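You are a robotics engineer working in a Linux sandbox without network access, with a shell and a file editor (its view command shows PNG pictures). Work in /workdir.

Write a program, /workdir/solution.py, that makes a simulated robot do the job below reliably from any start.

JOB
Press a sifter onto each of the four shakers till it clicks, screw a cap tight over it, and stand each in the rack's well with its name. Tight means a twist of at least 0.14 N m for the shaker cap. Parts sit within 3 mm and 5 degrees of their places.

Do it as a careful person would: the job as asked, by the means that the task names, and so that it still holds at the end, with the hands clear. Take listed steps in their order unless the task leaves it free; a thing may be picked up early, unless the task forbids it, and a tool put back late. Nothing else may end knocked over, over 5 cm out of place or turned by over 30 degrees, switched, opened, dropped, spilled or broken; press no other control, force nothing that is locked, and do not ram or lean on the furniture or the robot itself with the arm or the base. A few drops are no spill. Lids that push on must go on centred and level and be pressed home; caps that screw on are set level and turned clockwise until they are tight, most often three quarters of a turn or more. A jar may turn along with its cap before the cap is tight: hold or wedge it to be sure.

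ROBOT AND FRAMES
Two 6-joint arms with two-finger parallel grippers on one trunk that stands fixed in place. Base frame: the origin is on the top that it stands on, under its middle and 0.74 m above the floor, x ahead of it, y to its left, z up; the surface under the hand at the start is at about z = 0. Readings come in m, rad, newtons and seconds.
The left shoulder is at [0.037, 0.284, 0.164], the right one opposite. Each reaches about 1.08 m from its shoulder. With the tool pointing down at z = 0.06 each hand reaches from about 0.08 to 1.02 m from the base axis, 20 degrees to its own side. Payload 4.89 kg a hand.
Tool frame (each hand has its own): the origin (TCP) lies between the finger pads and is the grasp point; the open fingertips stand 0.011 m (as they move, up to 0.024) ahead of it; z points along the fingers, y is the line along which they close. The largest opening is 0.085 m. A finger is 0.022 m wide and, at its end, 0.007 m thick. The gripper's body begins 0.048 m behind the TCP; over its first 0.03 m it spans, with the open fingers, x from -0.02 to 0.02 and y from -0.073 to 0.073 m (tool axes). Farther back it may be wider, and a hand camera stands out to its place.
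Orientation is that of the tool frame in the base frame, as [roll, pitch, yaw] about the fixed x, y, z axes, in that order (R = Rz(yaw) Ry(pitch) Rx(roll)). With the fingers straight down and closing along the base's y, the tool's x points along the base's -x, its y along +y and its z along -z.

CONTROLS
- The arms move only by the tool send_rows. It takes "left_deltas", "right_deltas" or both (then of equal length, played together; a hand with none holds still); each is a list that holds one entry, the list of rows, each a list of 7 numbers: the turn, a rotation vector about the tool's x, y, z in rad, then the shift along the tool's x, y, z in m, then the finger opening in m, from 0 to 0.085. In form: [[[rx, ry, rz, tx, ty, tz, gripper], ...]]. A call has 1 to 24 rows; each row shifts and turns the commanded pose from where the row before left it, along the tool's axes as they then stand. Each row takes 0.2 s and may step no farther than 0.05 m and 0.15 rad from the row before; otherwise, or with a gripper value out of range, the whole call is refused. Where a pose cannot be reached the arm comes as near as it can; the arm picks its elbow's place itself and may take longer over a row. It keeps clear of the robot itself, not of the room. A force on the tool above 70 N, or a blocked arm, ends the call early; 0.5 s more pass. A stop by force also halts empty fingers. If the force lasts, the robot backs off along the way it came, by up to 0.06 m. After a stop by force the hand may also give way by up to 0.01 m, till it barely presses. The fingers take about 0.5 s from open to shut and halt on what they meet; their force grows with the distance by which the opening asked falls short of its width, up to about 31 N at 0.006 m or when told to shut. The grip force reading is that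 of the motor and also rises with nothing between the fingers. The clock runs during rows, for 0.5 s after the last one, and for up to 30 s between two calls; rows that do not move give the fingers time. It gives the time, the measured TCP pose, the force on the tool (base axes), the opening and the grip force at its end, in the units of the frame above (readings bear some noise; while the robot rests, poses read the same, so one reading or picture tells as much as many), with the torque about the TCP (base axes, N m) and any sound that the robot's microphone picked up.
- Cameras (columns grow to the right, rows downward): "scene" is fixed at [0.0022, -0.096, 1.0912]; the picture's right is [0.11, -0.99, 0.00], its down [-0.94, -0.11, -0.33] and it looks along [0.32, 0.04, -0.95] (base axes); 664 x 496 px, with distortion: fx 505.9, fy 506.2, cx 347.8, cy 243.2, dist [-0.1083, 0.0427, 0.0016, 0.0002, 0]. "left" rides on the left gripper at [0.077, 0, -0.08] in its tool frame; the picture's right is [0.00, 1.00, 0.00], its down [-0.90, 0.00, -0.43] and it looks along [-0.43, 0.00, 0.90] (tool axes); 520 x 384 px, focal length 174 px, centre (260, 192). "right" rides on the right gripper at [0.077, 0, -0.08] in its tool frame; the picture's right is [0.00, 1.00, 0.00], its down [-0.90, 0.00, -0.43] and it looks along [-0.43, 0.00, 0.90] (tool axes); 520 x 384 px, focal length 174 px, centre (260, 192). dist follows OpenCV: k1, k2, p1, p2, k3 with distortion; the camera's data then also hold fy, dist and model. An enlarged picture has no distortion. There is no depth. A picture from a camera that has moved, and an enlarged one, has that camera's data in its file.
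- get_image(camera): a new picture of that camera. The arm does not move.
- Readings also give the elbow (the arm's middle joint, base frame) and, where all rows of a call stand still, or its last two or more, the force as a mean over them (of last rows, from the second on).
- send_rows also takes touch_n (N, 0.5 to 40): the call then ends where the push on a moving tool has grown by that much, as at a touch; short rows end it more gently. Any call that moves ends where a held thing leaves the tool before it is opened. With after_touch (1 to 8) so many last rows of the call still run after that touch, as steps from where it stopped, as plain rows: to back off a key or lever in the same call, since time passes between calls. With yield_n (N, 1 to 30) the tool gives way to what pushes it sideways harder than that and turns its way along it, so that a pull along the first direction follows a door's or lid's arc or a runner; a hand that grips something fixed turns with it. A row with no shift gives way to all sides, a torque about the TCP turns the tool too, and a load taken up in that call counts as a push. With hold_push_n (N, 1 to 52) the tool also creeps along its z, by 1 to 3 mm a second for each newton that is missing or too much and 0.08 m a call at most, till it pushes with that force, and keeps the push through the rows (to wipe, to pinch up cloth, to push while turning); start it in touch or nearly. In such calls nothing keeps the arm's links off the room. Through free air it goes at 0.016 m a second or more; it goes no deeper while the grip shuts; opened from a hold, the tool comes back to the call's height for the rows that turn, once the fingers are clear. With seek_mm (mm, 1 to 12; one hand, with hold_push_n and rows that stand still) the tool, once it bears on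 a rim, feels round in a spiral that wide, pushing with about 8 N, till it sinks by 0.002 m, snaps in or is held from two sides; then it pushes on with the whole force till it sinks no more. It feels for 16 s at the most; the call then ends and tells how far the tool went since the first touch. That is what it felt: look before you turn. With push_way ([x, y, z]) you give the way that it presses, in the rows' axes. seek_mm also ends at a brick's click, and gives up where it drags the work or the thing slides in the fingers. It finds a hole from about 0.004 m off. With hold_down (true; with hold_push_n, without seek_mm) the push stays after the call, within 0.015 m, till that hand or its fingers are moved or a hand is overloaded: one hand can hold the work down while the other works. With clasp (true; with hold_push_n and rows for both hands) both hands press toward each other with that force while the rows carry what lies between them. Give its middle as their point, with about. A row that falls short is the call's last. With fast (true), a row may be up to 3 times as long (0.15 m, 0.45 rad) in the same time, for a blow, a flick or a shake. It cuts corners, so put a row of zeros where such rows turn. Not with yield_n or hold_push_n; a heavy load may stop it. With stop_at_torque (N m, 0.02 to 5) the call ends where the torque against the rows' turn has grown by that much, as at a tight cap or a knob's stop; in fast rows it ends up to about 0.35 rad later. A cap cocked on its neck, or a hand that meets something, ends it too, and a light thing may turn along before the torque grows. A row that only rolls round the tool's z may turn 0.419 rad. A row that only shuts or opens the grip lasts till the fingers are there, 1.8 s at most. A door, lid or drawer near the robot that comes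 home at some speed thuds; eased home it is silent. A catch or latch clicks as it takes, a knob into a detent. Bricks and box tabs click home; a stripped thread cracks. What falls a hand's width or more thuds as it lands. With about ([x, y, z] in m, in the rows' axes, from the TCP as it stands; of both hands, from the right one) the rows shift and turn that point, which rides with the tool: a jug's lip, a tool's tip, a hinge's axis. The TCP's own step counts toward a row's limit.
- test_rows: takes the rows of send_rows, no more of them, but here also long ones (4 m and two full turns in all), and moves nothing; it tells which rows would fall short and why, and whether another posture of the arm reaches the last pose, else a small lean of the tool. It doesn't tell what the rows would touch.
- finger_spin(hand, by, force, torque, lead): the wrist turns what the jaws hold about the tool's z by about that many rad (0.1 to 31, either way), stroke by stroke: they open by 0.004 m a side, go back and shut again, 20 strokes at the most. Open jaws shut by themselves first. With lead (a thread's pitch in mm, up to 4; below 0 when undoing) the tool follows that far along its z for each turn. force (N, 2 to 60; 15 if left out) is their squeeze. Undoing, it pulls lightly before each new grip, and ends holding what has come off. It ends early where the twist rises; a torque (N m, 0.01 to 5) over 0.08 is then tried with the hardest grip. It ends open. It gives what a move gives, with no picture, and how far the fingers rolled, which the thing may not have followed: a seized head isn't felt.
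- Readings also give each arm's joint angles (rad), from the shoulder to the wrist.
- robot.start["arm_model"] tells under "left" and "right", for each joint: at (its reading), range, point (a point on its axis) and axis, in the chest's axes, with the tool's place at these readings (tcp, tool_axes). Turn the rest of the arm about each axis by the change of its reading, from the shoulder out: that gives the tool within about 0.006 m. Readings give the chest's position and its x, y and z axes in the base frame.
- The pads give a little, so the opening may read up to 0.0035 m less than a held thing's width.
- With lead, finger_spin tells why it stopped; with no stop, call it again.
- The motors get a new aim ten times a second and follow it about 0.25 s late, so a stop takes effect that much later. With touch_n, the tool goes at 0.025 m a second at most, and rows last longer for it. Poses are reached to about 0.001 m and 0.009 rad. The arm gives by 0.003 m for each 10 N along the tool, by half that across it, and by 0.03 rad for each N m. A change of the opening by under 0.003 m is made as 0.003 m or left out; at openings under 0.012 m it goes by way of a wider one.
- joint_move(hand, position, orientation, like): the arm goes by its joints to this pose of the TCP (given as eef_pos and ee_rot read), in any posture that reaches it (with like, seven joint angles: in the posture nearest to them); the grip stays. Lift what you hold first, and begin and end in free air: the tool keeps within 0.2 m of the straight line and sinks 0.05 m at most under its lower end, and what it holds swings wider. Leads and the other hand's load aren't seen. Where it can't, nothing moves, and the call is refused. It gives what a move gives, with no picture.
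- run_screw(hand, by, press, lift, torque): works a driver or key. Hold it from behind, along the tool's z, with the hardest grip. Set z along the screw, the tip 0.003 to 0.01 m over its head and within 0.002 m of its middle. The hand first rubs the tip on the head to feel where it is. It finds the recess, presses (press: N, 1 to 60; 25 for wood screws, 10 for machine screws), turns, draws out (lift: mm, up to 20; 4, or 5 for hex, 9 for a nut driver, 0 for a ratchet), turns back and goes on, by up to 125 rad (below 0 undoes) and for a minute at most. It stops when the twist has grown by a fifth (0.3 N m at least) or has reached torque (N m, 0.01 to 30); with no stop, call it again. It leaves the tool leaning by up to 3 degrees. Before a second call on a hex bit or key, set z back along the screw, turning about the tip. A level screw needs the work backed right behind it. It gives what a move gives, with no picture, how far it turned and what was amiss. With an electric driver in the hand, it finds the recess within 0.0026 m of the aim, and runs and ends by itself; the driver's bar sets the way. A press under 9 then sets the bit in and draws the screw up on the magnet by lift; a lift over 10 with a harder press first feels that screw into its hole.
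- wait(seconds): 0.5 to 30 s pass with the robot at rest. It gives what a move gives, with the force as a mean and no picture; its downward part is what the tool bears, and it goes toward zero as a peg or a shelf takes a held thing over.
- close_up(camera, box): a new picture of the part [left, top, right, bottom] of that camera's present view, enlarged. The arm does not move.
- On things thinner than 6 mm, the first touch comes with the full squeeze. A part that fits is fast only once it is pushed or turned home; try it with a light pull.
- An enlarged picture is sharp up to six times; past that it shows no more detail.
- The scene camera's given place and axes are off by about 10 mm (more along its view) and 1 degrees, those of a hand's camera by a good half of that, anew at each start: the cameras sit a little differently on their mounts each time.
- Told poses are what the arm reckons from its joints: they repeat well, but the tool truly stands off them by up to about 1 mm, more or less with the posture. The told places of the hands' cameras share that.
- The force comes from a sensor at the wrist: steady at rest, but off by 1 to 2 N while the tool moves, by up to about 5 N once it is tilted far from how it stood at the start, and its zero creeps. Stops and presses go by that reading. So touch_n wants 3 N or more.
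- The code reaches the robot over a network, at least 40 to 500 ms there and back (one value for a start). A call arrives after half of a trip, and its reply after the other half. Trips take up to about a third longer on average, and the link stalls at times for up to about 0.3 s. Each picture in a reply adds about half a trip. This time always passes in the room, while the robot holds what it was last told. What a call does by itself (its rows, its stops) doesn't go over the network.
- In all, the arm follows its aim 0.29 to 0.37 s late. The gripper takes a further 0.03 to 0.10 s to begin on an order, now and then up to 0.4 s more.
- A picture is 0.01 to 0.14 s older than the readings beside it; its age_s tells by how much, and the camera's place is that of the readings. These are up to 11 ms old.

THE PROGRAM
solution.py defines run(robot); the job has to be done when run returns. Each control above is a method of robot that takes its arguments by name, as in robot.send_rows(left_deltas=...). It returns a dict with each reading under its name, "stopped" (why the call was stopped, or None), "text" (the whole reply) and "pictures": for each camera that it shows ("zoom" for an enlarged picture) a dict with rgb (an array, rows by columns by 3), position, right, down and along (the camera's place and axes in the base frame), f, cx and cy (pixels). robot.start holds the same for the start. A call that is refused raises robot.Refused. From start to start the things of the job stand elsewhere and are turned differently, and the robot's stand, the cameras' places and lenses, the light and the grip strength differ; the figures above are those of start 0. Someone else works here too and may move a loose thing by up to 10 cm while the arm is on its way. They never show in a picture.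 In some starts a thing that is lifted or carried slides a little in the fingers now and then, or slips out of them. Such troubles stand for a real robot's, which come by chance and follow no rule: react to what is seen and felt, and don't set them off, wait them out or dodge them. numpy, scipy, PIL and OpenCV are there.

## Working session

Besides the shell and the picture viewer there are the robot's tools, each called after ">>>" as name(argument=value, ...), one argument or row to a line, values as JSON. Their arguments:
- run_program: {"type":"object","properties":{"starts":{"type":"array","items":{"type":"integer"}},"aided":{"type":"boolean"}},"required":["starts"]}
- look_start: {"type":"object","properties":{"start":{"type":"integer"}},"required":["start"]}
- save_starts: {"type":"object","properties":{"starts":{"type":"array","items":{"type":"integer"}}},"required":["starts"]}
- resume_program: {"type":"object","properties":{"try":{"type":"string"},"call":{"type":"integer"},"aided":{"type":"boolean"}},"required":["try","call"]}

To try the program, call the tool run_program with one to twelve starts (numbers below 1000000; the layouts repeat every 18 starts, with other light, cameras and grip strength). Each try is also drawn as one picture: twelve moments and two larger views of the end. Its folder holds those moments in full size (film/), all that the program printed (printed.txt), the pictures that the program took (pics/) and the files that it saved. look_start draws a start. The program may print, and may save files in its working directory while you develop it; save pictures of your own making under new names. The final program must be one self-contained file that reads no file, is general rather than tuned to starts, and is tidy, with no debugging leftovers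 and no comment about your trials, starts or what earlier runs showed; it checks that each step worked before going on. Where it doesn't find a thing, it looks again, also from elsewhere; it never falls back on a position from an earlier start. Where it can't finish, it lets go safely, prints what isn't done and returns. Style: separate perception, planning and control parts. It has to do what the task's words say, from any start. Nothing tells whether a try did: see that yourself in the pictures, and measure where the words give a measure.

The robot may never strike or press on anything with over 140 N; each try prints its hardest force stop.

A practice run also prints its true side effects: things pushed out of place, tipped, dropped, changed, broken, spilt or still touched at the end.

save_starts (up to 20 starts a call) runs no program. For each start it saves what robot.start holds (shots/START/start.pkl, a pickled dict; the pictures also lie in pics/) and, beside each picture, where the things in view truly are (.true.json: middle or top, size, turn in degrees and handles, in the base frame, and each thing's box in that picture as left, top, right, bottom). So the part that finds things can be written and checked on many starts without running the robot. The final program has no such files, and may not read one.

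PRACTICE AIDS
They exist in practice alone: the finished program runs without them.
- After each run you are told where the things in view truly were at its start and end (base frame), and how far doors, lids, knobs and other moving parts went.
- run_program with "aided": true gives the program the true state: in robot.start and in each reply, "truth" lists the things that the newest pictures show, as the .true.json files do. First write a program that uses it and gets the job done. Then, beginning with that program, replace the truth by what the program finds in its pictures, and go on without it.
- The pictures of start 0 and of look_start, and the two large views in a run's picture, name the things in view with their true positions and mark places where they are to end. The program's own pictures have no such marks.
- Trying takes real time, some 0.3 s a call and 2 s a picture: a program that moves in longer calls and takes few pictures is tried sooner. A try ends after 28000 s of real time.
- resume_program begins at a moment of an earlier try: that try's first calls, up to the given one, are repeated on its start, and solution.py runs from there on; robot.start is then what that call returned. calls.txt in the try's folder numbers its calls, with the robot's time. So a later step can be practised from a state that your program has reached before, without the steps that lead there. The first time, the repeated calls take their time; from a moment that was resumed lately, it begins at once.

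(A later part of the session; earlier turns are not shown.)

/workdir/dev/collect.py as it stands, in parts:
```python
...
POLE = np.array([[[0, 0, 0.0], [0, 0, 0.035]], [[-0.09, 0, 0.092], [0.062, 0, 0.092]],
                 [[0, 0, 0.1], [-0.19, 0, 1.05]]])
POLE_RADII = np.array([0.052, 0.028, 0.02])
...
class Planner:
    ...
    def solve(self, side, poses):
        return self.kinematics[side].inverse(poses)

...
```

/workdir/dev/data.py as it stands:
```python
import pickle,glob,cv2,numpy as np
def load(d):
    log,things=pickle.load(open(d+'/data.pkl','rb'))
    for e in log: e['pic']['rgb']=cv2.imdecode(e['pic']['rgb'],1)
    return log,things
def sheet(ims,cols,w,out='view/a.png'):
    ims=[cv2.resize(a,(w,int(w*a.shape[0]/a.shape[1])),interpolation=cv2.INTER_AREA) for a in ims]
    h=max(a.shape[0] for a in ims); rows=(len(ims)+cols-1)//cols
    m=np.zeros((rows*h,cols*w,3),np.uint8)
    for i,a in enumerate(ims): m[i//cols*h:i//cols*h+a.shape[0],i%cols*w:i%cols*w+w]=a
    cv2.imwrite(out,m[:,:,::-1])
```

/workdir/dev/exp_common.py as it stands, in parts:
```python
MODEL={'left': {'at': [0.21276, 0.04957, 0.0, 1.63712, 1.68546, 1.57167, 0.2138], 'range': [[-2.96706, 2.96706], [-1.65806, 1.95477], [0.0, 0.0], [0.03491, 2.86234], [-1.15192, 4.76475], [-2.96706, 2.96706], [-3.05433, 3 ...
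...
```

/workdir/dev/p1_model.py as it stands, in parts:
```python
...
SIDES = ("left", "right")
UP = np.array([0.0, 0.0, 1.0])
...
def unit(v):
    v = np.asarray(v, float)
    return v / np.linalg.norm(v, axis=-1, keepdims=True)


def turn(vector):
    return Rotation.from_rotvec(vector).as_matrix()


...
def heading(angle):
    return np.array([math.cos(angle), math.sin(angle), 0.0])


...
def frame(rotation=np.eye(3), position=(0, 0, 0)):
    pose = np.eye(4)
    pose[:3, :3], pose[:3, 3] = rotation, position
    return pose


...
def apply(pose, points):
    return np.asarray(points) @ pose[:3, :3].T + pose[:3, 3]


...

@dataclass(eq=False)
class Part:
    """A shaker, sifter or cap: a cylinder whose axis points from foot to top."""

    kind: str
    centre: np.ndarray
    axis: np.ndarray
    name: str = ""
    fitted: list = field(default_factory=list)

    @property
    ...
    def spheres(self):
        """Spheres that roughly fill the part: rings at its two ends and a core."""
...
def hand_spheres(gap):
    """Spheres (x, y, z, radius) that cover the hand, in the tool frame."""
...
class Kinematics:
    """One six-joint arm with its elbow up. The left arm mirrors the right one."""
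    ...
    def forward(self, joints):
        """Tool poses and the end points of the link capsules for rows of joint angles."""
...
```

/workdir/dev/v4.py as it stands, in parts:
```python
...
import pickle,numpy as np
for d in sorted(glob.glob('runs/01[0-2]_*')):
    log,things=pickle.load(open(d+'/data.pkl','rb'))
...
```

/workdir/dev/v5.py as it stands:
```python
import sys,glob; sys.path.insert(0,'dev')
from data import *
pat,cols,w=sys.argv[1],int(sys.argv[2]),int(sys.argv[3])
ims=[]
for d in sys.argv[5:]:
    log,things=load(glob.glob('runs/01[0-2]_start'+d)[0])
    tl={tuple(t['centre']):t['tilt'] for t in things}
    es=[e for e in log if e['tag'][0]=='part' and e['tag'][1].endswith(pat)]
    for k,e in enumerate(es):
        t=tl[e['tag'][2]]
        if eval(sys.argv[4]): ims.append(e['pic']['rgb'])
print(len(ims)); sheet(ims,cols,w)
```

View /workdir/view/a.png

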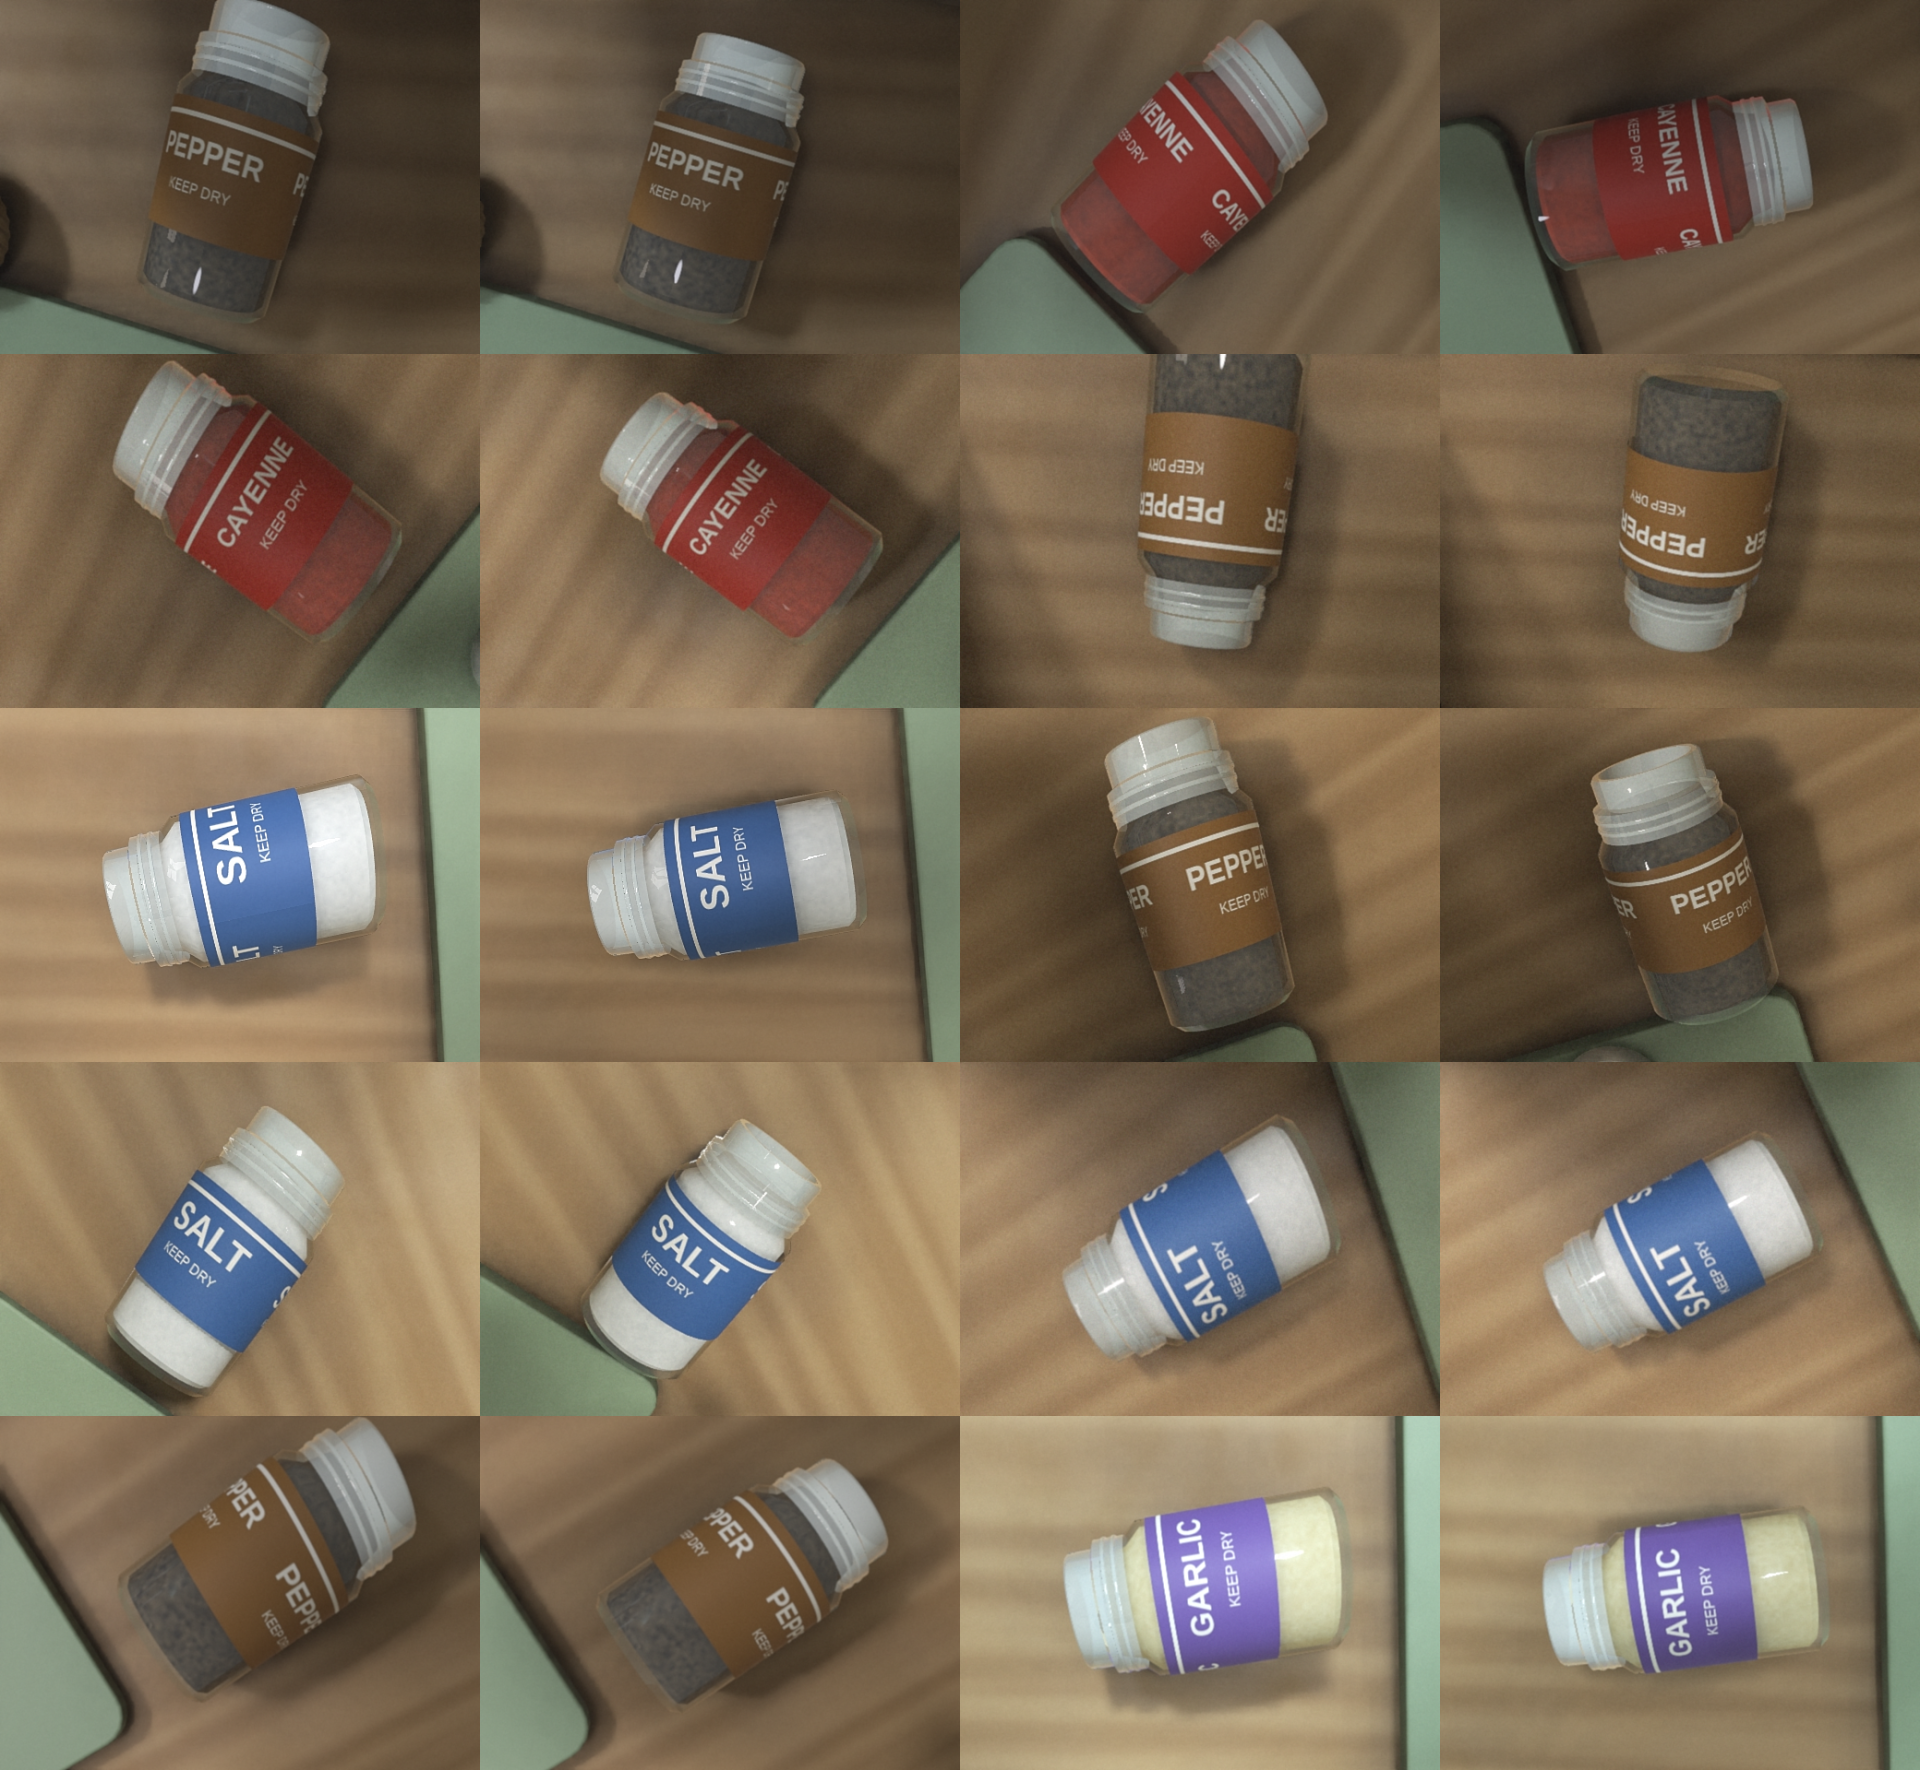

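```bash
cd /workdir; python3 dev/v5.py shaker 8 240 't<45' 21 34; cp view/a.png view/b1.png; python3 dev/v5.py cap 8 240 't>5' 21 32 34 1; cp view/a.png view/b2.png;  python3 dev/v5.py sifter 8 240 't>5' 26 30 35; cp view/a.png view/b3.png; python3 dev/v5.py rack 4 480 'k in (0,3)' 21 1; python3 - <<'E'
import cv2,numpy as np
ims=[cv2.imread(f'view/{f}.png') for f in ('b1','b2','b3','a')]
ims[1]=ims[1][:177];ims[2]=ims[2][:177]
cv2.imwrite('view/a.png',np.vstack(ims))
E
```

```text
16
10
10
4
```

View /workdir/view/a.png

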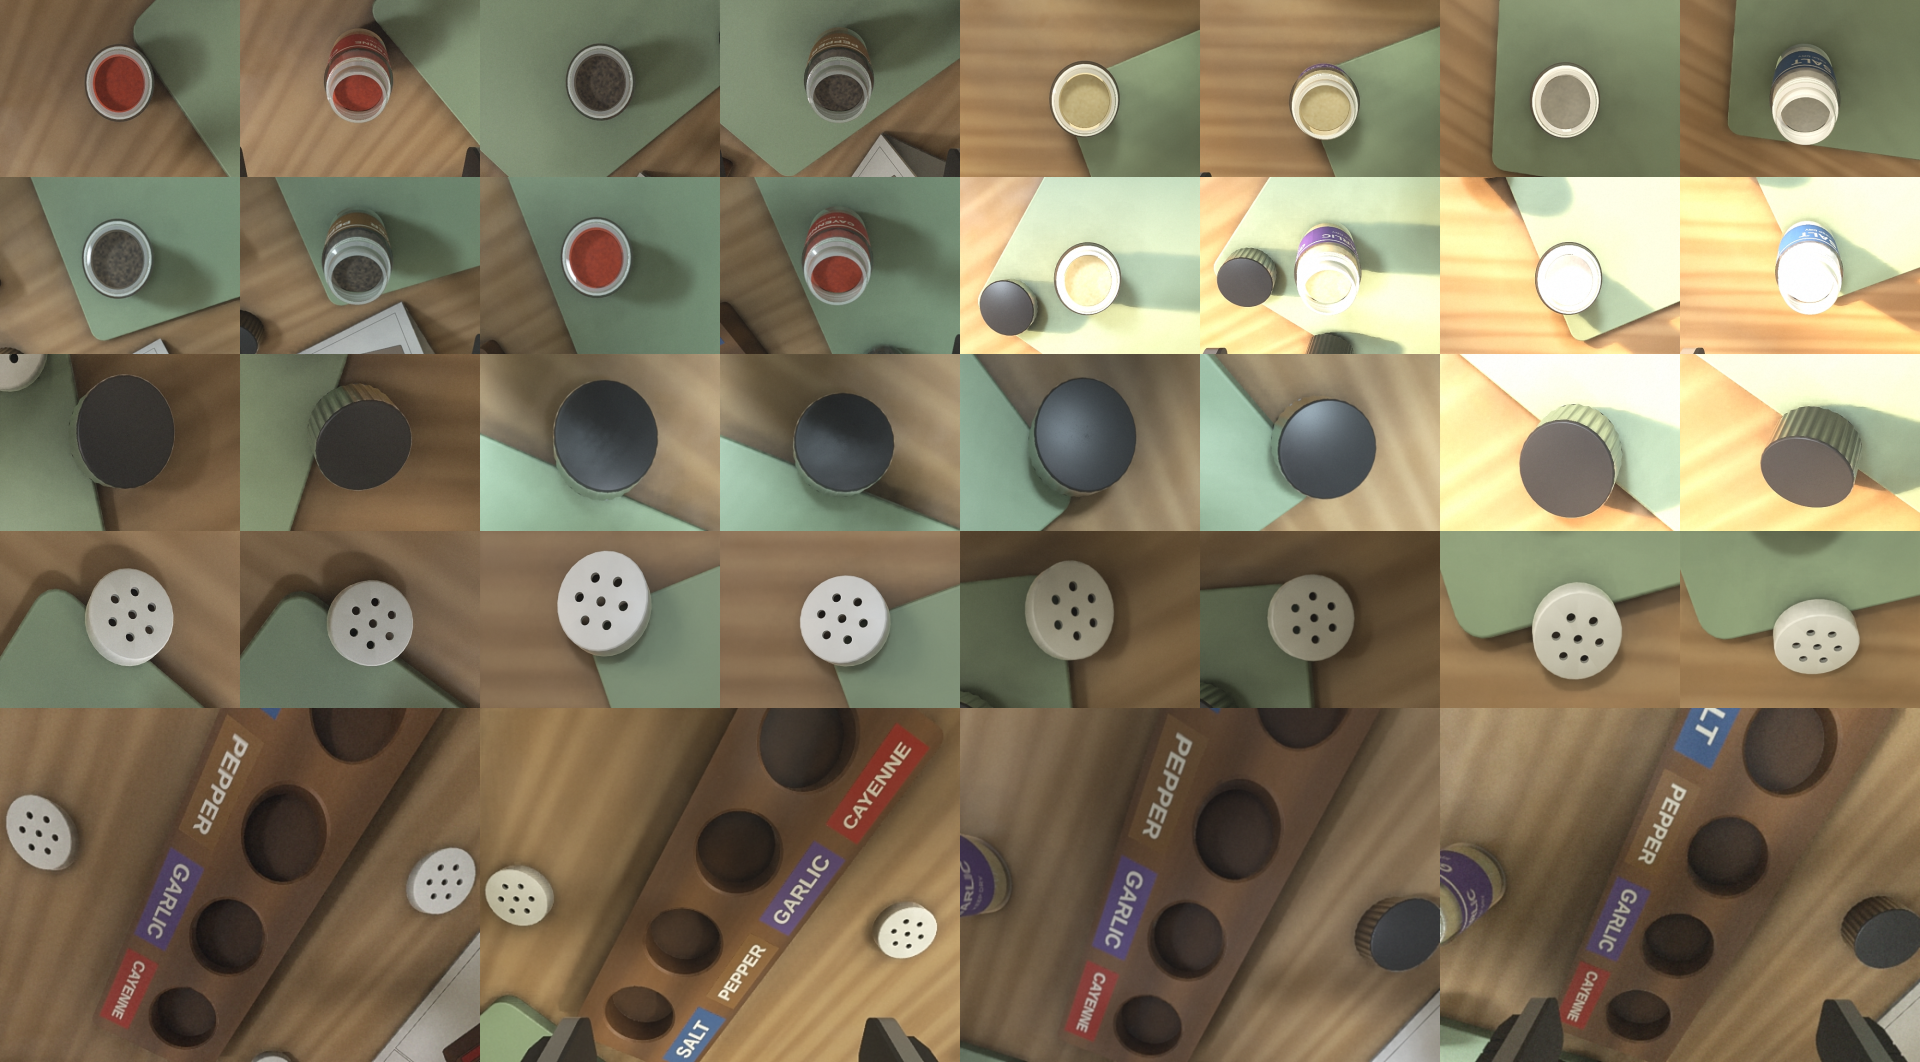

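```bash
cd /workdir; python3 - <<'E'
import sys,glob; sys.path.insert(0,'dev')
from data import *
ims=[]
for d in sorted(glob.glob('runs/01[0-2]_*')):
    log,things=load(d)
    for i in (3,15):
        a=log[i]['pic']['rgb'][:280].copy(); cv2.putText(a,d[14:],(5,270),0,1,(255,255,0),2); ims.append(a)
sheet(ims,6,320)
E
```

```text
(no output)
```

View /workdir/view/a.png

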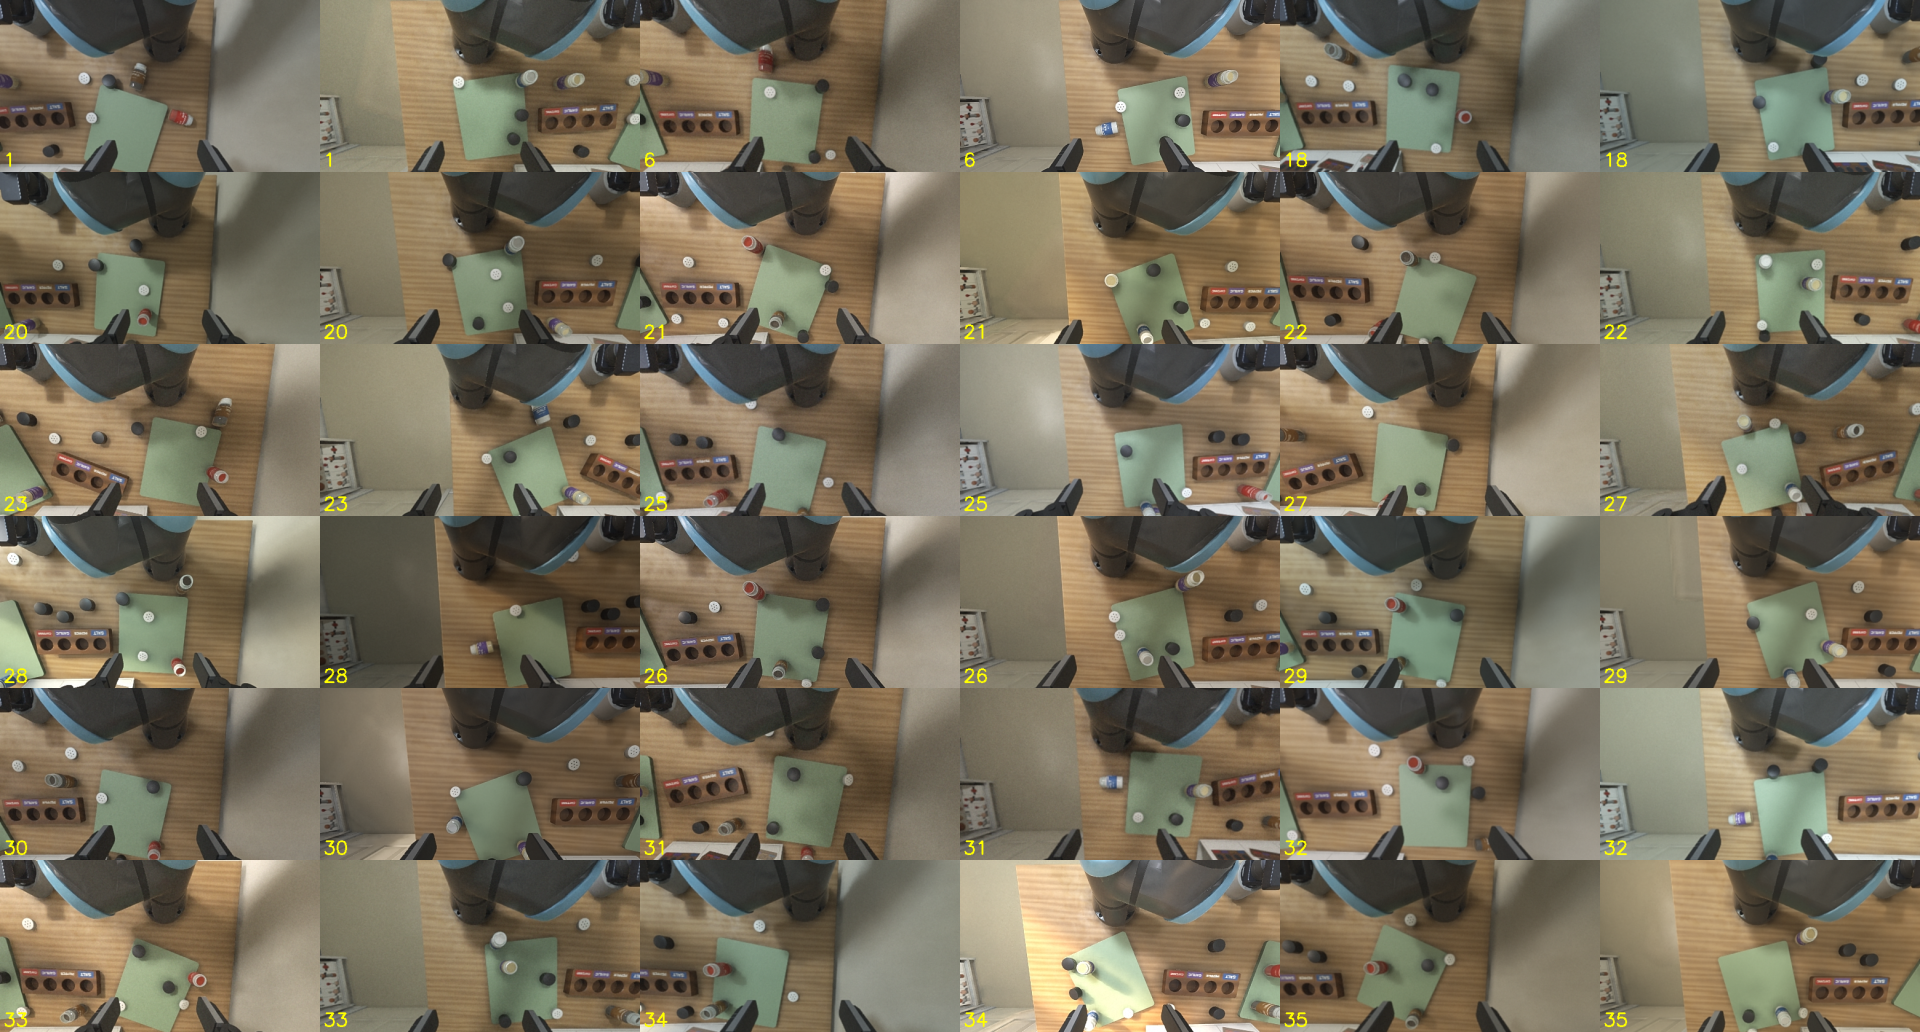

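```bash
cd /workdir; cat > dev/p2a_view.py <<'E'

# ============================================================================
# Perception
# ============================================================================

# Outline of each solid as (height, radius) corners, from the foot up.
PROFILE = {
    "shaker": [(0, 0.0205), (0.002, 0.022), (0.052, 0.022), (0.058, 0.0185), (0.068, 0.0185), (0.0681, 0.0168),
               (0.080, 0.0168)],
    "sifter": [(0, 0.019), (0.010, 0.019)],
    "cap": [(0, 0.0225), (0.023, 0.0225)],
}
# Edges that show in pictures: rings as (height, radius, shade), walls as (low, high, radius, shade).
# Shade is 1 where the part is brighter inside or below the edge, -1 where darker, 0 where that varies.
RINGS = {
    "shaker": [(0.021, 0.022, 0), (0.0485, 0.022, 0), (0.080, 0.0168, 0)],
    "sifter": [(0.010, 0.019, 0), (0, 0.019, 0)],
    "cap": [(0.023, 0.0225, 0)],
}
WALLS = {"shaker": [(0.022, 0.050, 0.022, 0), (0.069, 0.079, 0.0168, 0)], "sifter": [], "cap": []}


class View:
    """One picture of a hand camera. Hidden marks what the robot covers, at a quarter of the size."""

    def __init__(self, picture, camera, body):
        self.camera, self.body = camera, body
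        self.told = frame(np.column_stack([picture[key] for key in ("right", "down", "along")]), picture["position"])
        self.focal, self.middle = picture["f"], np.array([picture["cx"], picture["cy"]]) - 0.5
        self.rgb = picture["rgb"].astype(np.float32)
        self.size = np.array(self.rgb.shape[1::-1])
        self.hidden = self.covered(body)

    @property
    def pose(self):
        return self.told @ nudge(self.camera.error)

    @property
    def eye(self):
        return self.pose[:3, 3]

    def project(self, points):
        pose = self.pose
        local = (points - pose[:3, 3]) @ pose[:3, :3]
        return self.focal * local[..., :2] / np.maximum(local[..., 2:], 1e-3) + self.middle

    def rays(self, pixels):
        flat = (pixels - self.middle) / self.focal
        return unit(np.concatenate([flat, np.ones_like(flat[..., :1])], -1)) @ self.pose[:3, :3].T

    def at_height(self, pixels, height):
        rays = self.rays(pixels)
        return self.eye + rays * (height - self.eye[2]) / np.minimum(rays[..., 2:], -1e-3)

    def grid(self):
        return np.stack(np.meshgrid(*(np.arange(1.5, size, 4) for size in self.size)), -1)

    def covered(self, spheres):
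        offset = spheres[:, :3] - self.eye
        distance = np.linalg.norm(offset, axis=1)
        apart = distance > spheres[:, 3] + 0.004
        edge = np.sqrt(1 - (spheres[apart, 3] / distance[apart]) ** 2)
        return (self.rays(self.grid()) @ unit(offset[apart]).T > edge).any(-1)

    def shows(self, pixels, hidden=None):
        inside = np.all((pixels > 1) & (pixels < self.size - 2), -1)
        cells = (np.clip(pixels, 0, self.size - 1) // 4).astype(int)
        return inside & ~(self.hidden if hidden is None else hidden)[cells[..., 1], cells[..., 0]]


def nudge(change):
    return frame(turn(change[3:]), change[:3])


def sample(image, pixels):
    flat = pixels.reshape(-1, pixels.shape[-2], 2).astype(np.float32)
    values = cv2.remap(image, flat, None, cv2.INTER_LINEAR, borderMode=cv2.BORDER_REPLICATE)
    return values.reshape(pixels.shape[:-1] + image.shape[2:])
E
cat > dev/lab.py <<'E'
import sys,glob,pickle,os,time
os.chdir('/workdir')
for f in ['p0_head','p1_model','p2a_view','p2b_edges','p2c_find','p3_plan']:
    if os.path.exists(f'dev/{f}.py'): exec(compile(open(f'dev/{f}.py').read(),f,'exec'))
exec(open('dev/exp_common.py').read().split('def show')[0])
from data import load,sheet
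KIN={s:Kinematics(s,MODEL[s],np.array([0,0,0.164])) for s in SIDES}
DIRS=sorted(glob.glob('runs/01[0-2]_*'),key=lambda d:int(d.split('start')[1]))
def dirof(n): return glob.glob(f'runs/01[0-2]_start{n}')[0]
def tpart(t):
    kind={'sifter':'sifter','shaker cap':'cap'}.get(t['name'],'shaker')
    return Part(kind,np.array(t['centre'],float),UP.copy(),t['name'].split()[0] if kind=='shaker' else '')
def draw(view,pts,col=(255,0,255),im=None,k=1):
    im=cv2.resize(view.rgb.astype(np.uint8),None,fx=k,fy=k,interpolation=cv2.INTER_CUBIC) if im is None else im
    for u in view.project(np.reshape(pts,(-1,3))):
        if np.abs(u).max()<3000: cv2.circle(im,tuple(int(round((c*k+(k-1)/2)*16)) for c in u),12,col,-1,cv2.LINE_AA,4)
    return im
E
python3 - <<'E'
import sys; sys.path.insert(0,'/workdir/dev')
from lab import *
from types import SimpleNamespace as NS
# side-on close-ups, enlarged, with a height scale: to read the shaker's profile
log,things=load(dirof(23))
es=[e for e in log if e['tag'][0]=='part' and e['tag'][1]=='salt shaker']
log2,_=load(dirof(21))
e2=[e for e in log2 if e['tag'][0]=='part' and e['tag'][1]=='cayenne shaker']
log3,_=load(dirof(32))
e3=[e for e in log3 if e['tag'][0]=='part' and e['tag'][1]=='pepper shaker']
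ims=[e3[0]['pic']['rgb'][20:360,90:430],e2[0]['pic']['rgb'][90:270,170:350],e2[1]['pic']['rgb'][50:270,150:370]]
ims=[cv2.resize(np.clip(a*g,0,255).astype(np.uint8),(640,640),interpolation=cv2.INTER_CUBIC) for a,g in zip(ims,(1.6,1.3,1.3))]
sheet(ims,3,640)
E
```

```text
(no output)
```

View /workdir/view/a.png

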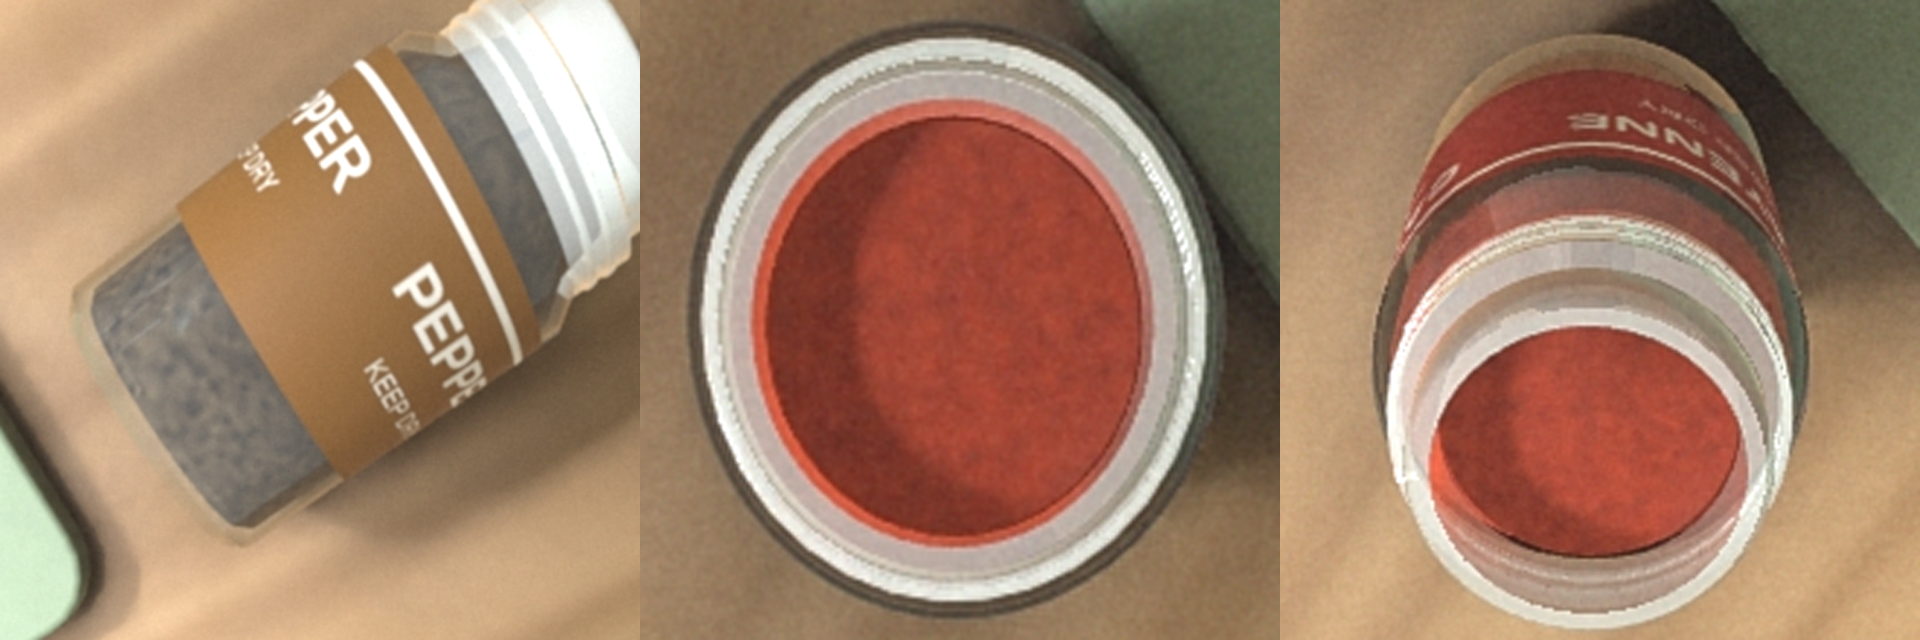

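```bash
cd /workdir; python3 - <<'E'
s=open('dev/p2a_view.py').read()
a=s.index('# Outline of each'); b=s.index('class View')
s=s[:a]+'''
@dataclass
class Camera:
    """A hand camera: how it sits off its told place, and how the table's wood looks to it."""

    error: np.ndarray = field(default_factory=lambda: np.zeros(6))
    wood: np.ndarray = None


'''+s[b:]
open('dev/p2a_view.py','w').write(s)
E
cat > dev/p2b_edges.py <<'E'


def ring(radius, height, count, centre=(0, 0)):
    """Points on a level circle and their tangents, anticlockwise."""
    angle = (np.arange(count) + 0.5) * 2 * math.pi / count
    points = np.column_stack([centre[0] + radius * np.cos(angle), centre[1] + radius * np.sin(angle),
                              np.full(count, height)])
    return np.hstack([points, np.column_stack([-np.sin(angle), np.cos(angle), np.zeros(count)])])


def stroke(start, end, count):
    """Points on a straight line and their tangents."""
    points = np.linspace(start, end, 2 * count + 1)[1::2]
    return np.hstack([points, np.tile(unit(np.subtract(end, start)), (count, 1))])


def rectangle(centre, half, height, count):
    corners = [(centre[0] + x * half[0], centre[1] + y * half[1], height)
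               for x, y in ((1, 1), (-1, 1), (-1, -1), (1, -1))]
    return np.vstack([stroke(a, b, count) for a, b in zip(corners, corners[1:] + corners[:1])])


@dataclass
class Shape:
    """How a thing looks, in its own frame, whose origin is the middle of its foot.

    edges: points with tangents on the lines that show in pictures.
    walls: (low, high, radius) of round walls, whose outline depends on the eye's place.
    solid: (height, radius) corners of the body that hides its own far side.
    """

    edges: np.ndarray
    walls: tuple = ()
    solid: tuple = ()

    def outline(self, eye):
        lines = [self.edges]
        for low, high, radius in self.walls:
            if np.hypot(*eye[:2]) > 2 * radius:
                for side in (-1, 1):
                    foot = radius * heading(math.atan2(eye[1], eye[0]) + side * math.acos(radius / np.hypot(*eye[:2])))
                    lines.append(stroke(foot + low * UP, foot + high * UP, math.ceil((high - low) / 0.003)))
        lines = np.vstack(lines)
        return lines[self.in_sight(lines[:, :3], eye)]

    def in_sight(self, points, eye):
        if not self.solid:
            return np.ones(points.shape[:-1], bool)
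        way = points[..., None, :] + unit(eye - points)[..., None, :] * np.geomspace(0.002, 0.08, 12)[:, None]
        body = np.interp(way[..., 2], *zip(*self.solid), left=0, right=0)
        return np.all(np.hypot(way[..., 0], way[..., 1]) > body - 0.0002, -1)


def shaker_shape(d=None):
    d = d or DIM
    rings = [(0.022, d[0]), (0.022, d[1]), (0.022, d[2]), (0.022, d[3]), (d[4], 0.080), (d[5], 0.080), (d[6], d[7])]
    return Shape(np.vstack([ring(r, h, 48) for r, h in rings]), ((d[0], d[3], 0.022), (0.070, 0.079, d[4])),
                 ((0, 0.022), (0.053, 0.022), (0.060, 0.018), (0.067, 0.018), (0.068, 0.016), (0.0799, 0.016)))


def sifter_shape(d=(0.019, 0.009, 0.0016)):
    holes = [(0, 0)] + [d[1] * heading(k * math.pi / 3) for k in range(6)]
    return Shape(np.vstack([ring(d[0], 0.010, 48), ring(0.019, 0, 48)] + [ring(d[2], 0.010, 8, hole) for hole in holes]),
                 (), ((0, 0.019), (0.0099, 0.019)))


def cap_shape(d=(0.0222,)):
    return Shape(np.vstack([ring(d[0], 0.023, 72), ring(0.0225, 0, 36)]), ((0.002, 0.021, 0.0225),),
                 ((0, 0.0222), (0.0229, 0.0222)))


DIM = [0.021, 0.048, 0.0495, 0.052, 0.0168, 0.015, 0.0195, 0.064]
SHAPES = {"shaker": shaker_shape(), "sifter": sifter_shape(), "cap": cap_shape()}


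def displaced(pose, change):
    """The pose shifted, and turned about its own origin, along the base axes."""
    return frame(turn(change[3:]) @ pose[:3, :3], pose[:3, 3] + change[:3])


def edge_profiles(shape, pose, view, offsets):
    """Edge strength across each visible point of the outline, and how that point moves across it.

    The motion is given per change of the thing's pose (six columns) and of the camera's (six more).
    """
    lens = view.pose
    lines = shape.outline(apply(np.linalg.inv(pose), lens[:3, 3]))
    points = apply(pose, lines[:, :3])
    pixels = view.project(points)
    along = view.project(points + 1e-4 * lines[:, 3:] @ pose[:3, :3].T) - pixels
    keep = view.shows(pixels) & (np.linalg.norm(along, axis=1) > 1e-6)
    if not keep.any():
        return np.empty((0, len(offsets))), np.empty((0, 12))
    points, pixels, along = points[keep], pixels[keep], unit(along[keep])
    normal = along[:, ::-1] * [1, -1]
    scale = view.focal / ((points - lens[:3, 3]) @ lens[:3, 2])
    half = np.maximum((offsets[1] - offsets[0]) * scale, 0.9)[:, None]
    sides = [np.mean([sample(view.rgb, pixels[:, None] + normal[:, None] * (offsets * scale[:, None] + side * half)[..., None]
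                             + aside * along[:, None]) for aside in (-1.3, 0, 1.3)], 0) for side in (-1, 1)]
    contrast = np.linalg.norm(sides[1] - sides[0], axis=-1) / (np.linalg.norm(sides[1] + sides[0], axis=-1) + 80)
    pull = np.column_stack([normal, -np.sum(normal * (pixels - view.middle), 1) / view.focal])
    world = pull @ lens[:3, :3].T
    motion = np.hstack([world, np.cross(points - pose[:3, 3], world),
                        -pull, -np.cross((points - lens[:3, 3]) @ lens[:3, :3], pull)])
    return contrast / (contrast + 0.10), motion


def fit(shape, pose, views, slack, reach=0.004, camera_slack=None):
    """Move a pose till the shape's edges lie on those in the pictures; gives the pose and the edge strength.

    The rows of slack are the ways in which the pose may move, each as long as is likely. The first two
    ways are searched all over. With camera_slack the camera's error is corrected as well.
    """
    ways = np.hstack([slack, np.zeros((len(slack), 6))])
    if camera_slack is not None:
        ways = np.vstack([ways, np.hstack([np.zeros((6, 6)), np.diag(camera_slack)])])
    total = np.zeros(len(ways))
    for width in [None, *np.geomspace(max(reach / 4, 0.0005), 0.0003, 5)]:
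        offsets = np.linspace(-1, 1, 41) * (1.5 * reach if width is None else 3.5 * width)
        strength, motion = (np.vstack(rows) for rows in zip(*(edge_profiles(shape, pose, view, offsets) for view in views)))
        if len(strength) < 15:
            return pose, 0.0
        motion, step = motion @ ways.T, np.zeros(len(ways))
        if width is None:
            grid = np.stack(np.meshgrid(*[np.linspace(-reach, reach, 25)] * 2), -1).reshape(-1, 2)
            grid /= np.linalg.norm(ways[:2, :3], axis=1)
            cells = np.rint((grid @ motion[:, :2].T - offsets[0]) / (offsets[1] - offsets[0])).astype(int)
            step[:2] = grid[strength[np.arange(len(strength)), np.clip(cells, 0, 40)].sum(1).argmax()]
        else:
            for _ in range(8):
                belief = strength ** 3 * np.exp(-0.5 * ((offsets - (motion @ step)[:, None]) / width) ** 2)
                mass = belief.sum(1) + 1e-9
                weight = mass / (mass + 0.3) / (4 * width) ** 2
                step = np.linalg.solve(motion.T * weight @ motion + np.eye(len(ways)),
                                       motion.T * weight @ (belief @ offsets / mass) - total)
        total += step
        change = step @ ways
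        pose = displaced(pose, change[:6])
        views[0].camera.error = views[0].camera.error + change[6:]
    return pose, float(strength[:, 18:23].max(1).mean())
E
cat >> dev/lab.py <<'E'
def body(e):
    out=[]
    for s in SIDES:
        pose,links=KIN[s].forward(e['joints'][s]); h=hand_spheres(0.085)
        out.append(np.column_stack([apply(pose[0],h[:,:3]),h[:,3]+0.002]))
        for (a,b),r in zip(links[0],Kinematics.LINK_RADII):
            n=2+int(np.linalg.norm(b-a)/0.03); out.append(np.column_stack([np.linspace(a,b,n),np.full(n,r+0.01)]))
    for (a,b),r in zip(POLE,POLE_RADII):
        n=2+int(np.linalg.norm(b-a)/0.02); out.append(np.column_stack([np.linspace(a,b,n),np.full(n,r+0.008)]))
    return np.vstack(out)
def getset(d,cal=True):
    log,things=load(d)
    cams={s:Camera() for s in SIDES}
    if cal and os.path.exists('dev/cal.pkl'):
        c=pickle.load(open('dev/cal.pkl','rb'))
        for s in SIDES: cams[s].error=c[d,s].copy()
    for e in log: e['view']=View(e['pic'],cams[e['side']],body(e))
    return log,things,cams
E
cat > dev/t_cal.py <<'E'
# offline: true camera errors from flat sifters and caps with known places
import sys; sys.path.insert(0,'/workdir/dev')
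from lab import *
cal={}
for d in DIRS:
    log,things,cams=getset(d,False)
    tl={tuple(t['centre']):t for t in things}
    for s in SIDES:
        obs=[]
        for e in log:
            if e['side']!=s: continue
            v=e['view']
            if e['tag'][0]=='part': ts=[tl[e['tag'][2]]]
            elif e['tag'][0]=='tile': ts=things
            else: continue
            for t in ts:
                if t['name'] not in('sifter','shaker cap') or t['tilt']>1: continue
                p=tpart(t)
                if not v.shows(v.project(p.top)): continue
                sl=np.array([[*(v.pose[:3,0]*.005),0,0,0],[*(v.pose[:3,1]*.005),0,0,0],[0,0,0,0,0,.3]])
                best=max((fit(SHAPES[p.kind],frame(turn(UP*a),p.foot),[v],sl,0.012) for a in ((0,.26,.52,.78) if p.kind=='sifter' else (0,))),key=lambda r:r[1])
                if best[1]>0.35: obs.append((v,p.top,v.project(apply(best[0],[0,0,p.height])),e['tag'][0]))
        def res(x):
            cams[s].error=x
            return np.concatenate([(v.project(X)-u)/v.focal*((X-v.eye)@v.pose[:3,2])*1000 for v,X,u,_ in obs]+[x*[100,100,100,30,30,30]])
        r=least_squares(res,np.zeros(6),loss='cauchy',f_scale=0.7,x_scale=0.01)
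        e=np.abs(r.fun[:-6]); cal[d,s]=r.x
        print(d[5:],s,len(obs),(r.x[:3]*1000).round(1),np.degrees(r.x[3:]).round(2),'med %.2f p90 %.2f'%(np.median(e),np.percentile(e,90)))
pickle.dump(cal,open('dev/cal.pkl','wb'))
E
time python3 dev/t_cal.py
```

```text
010_start1 left 21 [ 3.1 -0.3  2.6] [-0.11 -0.02  0.12] med 0.22 p90 0.61
010_start1 right 25 [-3.7 -1.9 -2.4] [-0.03  0.2  -0.41] med 0.18 p90 0.54
010_start6 left 21 [-4.5  3.5  4.5] [-0.46  0.08  0.26] med 0.22 p90 0.52
010_start6 right 28 [-1.7  0.5 -2.3] [-0.08 -0.09  0.53] med 0.29 p90 0.56
011_start18 left 28 [ 3.  -2.9 -0.5] [-0.61 -0.36 -0.09] med 0.27 p90 0.78
011_start18 right 22 [-0.8 -2.   6.7] [ 0.07 -0.34  0.17] med 0.24 p90 0.57
011_start20 left 16 [-5.5  0.6 -9.8] [ 0.26 -0.97  0.01] med 0.22 p90 0.67
011_start20 right 25 [1.5 2.4 1.9] [-0.51 -0.64 -0.08] med 0.24 p90 0.75
011_start21 left 27 [ 0.4  3.4 -0.9] [ 0.01  0.22 -0.36] med 0.26 p90 0.67
011_start21 right 24 [-2.4 -7.3  0.8] [0.25 0.11 0.12] med 0.27 p90 0.88
011_start22 left 15 [-2.3  0.7  0.1] [0.2  0.08 0.25] med 0.21 p90 0.82
011_start22 right 17 [-2.3 -0.6 -6.1] [0.22 0.06 0.22] med 0.15 p90 0.34
011_start23 left 23 [ 1.3 -0.4 -2.8] [-0.46 -0.18  0.05] med 0.22 p90 0.60
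011_start23 right 6 [ 3.5 -2.8 -9.3] [0.08 0.67 0.1 ] med 0.16 p90 1.09
011_start25 left 24 [-3.6 -0.3 -2.9] [-0.29 -0.21  0.41] med 0.24 p90 0.70
011_start25 right 18 [  3.3   3.1 -15.6] [-0.33 -0.09  0.26] med 0.25 p90 0.69
012_start26 left 28 [-4.3  1.6  6.9] [ 1.13  0.11 -0.12] med 0.32 p90 0.64
012_start26 right 28 [1.4 0.9 5.3] [-0.08  0.35 -0.72] med 0.20 p90 0.67
011_start27 left 13 [-7.  -2.3 -0.2] [-0.43  0.11  0.03] med 0.12 p90 0.23
011_start27 right 15 [-3.3  7.1 -4.7] [-0.51 -0.06  0.27] med 0.15 p90 0.54
011_start28 left 31 [  1.5  -0.2 -13.5] [-0.07  0.43  0.45] med 0.36 p90 1.18
011_start28 right 25 [-1.4  1.  -1.7] [ 0.29 -0.01  0.61] med 0.32 p90 1.39
012_start29 left 26 [ 0.7 -0.9  3.3] [ 0.04 -0.32  0.32] med 0.24 p90 0.50
012_start29 right 20 [-1.6 -1.7  8.9] [-0.36  0.48 -0.42] med 0.39 p90 1.08
012_start30 left 30 [5.3 3.8 4.9] [ 0.09 -0.4   0.3 ] med 0.26 p90 0.57
012_start30 right 15 [-0.6 -0.2 14. ] [ 0.05 -0.21  0.08] med 0.31 p90 7.52
012_start31 left 19 [-2.  -4.   7.9] [-0.43 -0.08  0.17] med 0.15 p90 0.44
012_start31 right 16 [ 2.9 -3.6 -4.9] [-0.09 -0.62  0.34] med 0.16 p90 0.85
012_start32 left 18 [-4.8  2.9  8.9] [-0.15 -0.63 -0.21] med 0.20 p90 5.91
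012_start32 right 9 [-1.2  0.3  3.4] [ 0.36  0.19 -0.04] med 0.15 p90 0.26
012_start33 left 22 [ 1.9  2.6 -3.1] [0.62 0.11 0.42] med 0.25 p90 0.68
012_start33 right 17 [-0.5 -6.4  7.8] [ 0.11 -0.04 -0.13] med 0.25 p90 0.52
012_start34 left 17 [0.6 0.1 4.2] [-0.16  0.47 -0.06] med 0.22 p90 0.78
012_start34 right 17 [-4.6 -4.8 -7.6] [ 0.42 -0.07  0.03] med 0.34 p90 0.63
012_start35 left 19 [ 4.6 -0.9  4.9] [-0.11 -0.04 -0.09] med 0.28 p90 0.57
012_start35 right 15 [-6.2 -8.6  5.5] [-0.01 -0.1  -0.35] med 0.17 p90 0.40
real	0m51.966s
user	0m51.609s
sys	0m0.392s
```

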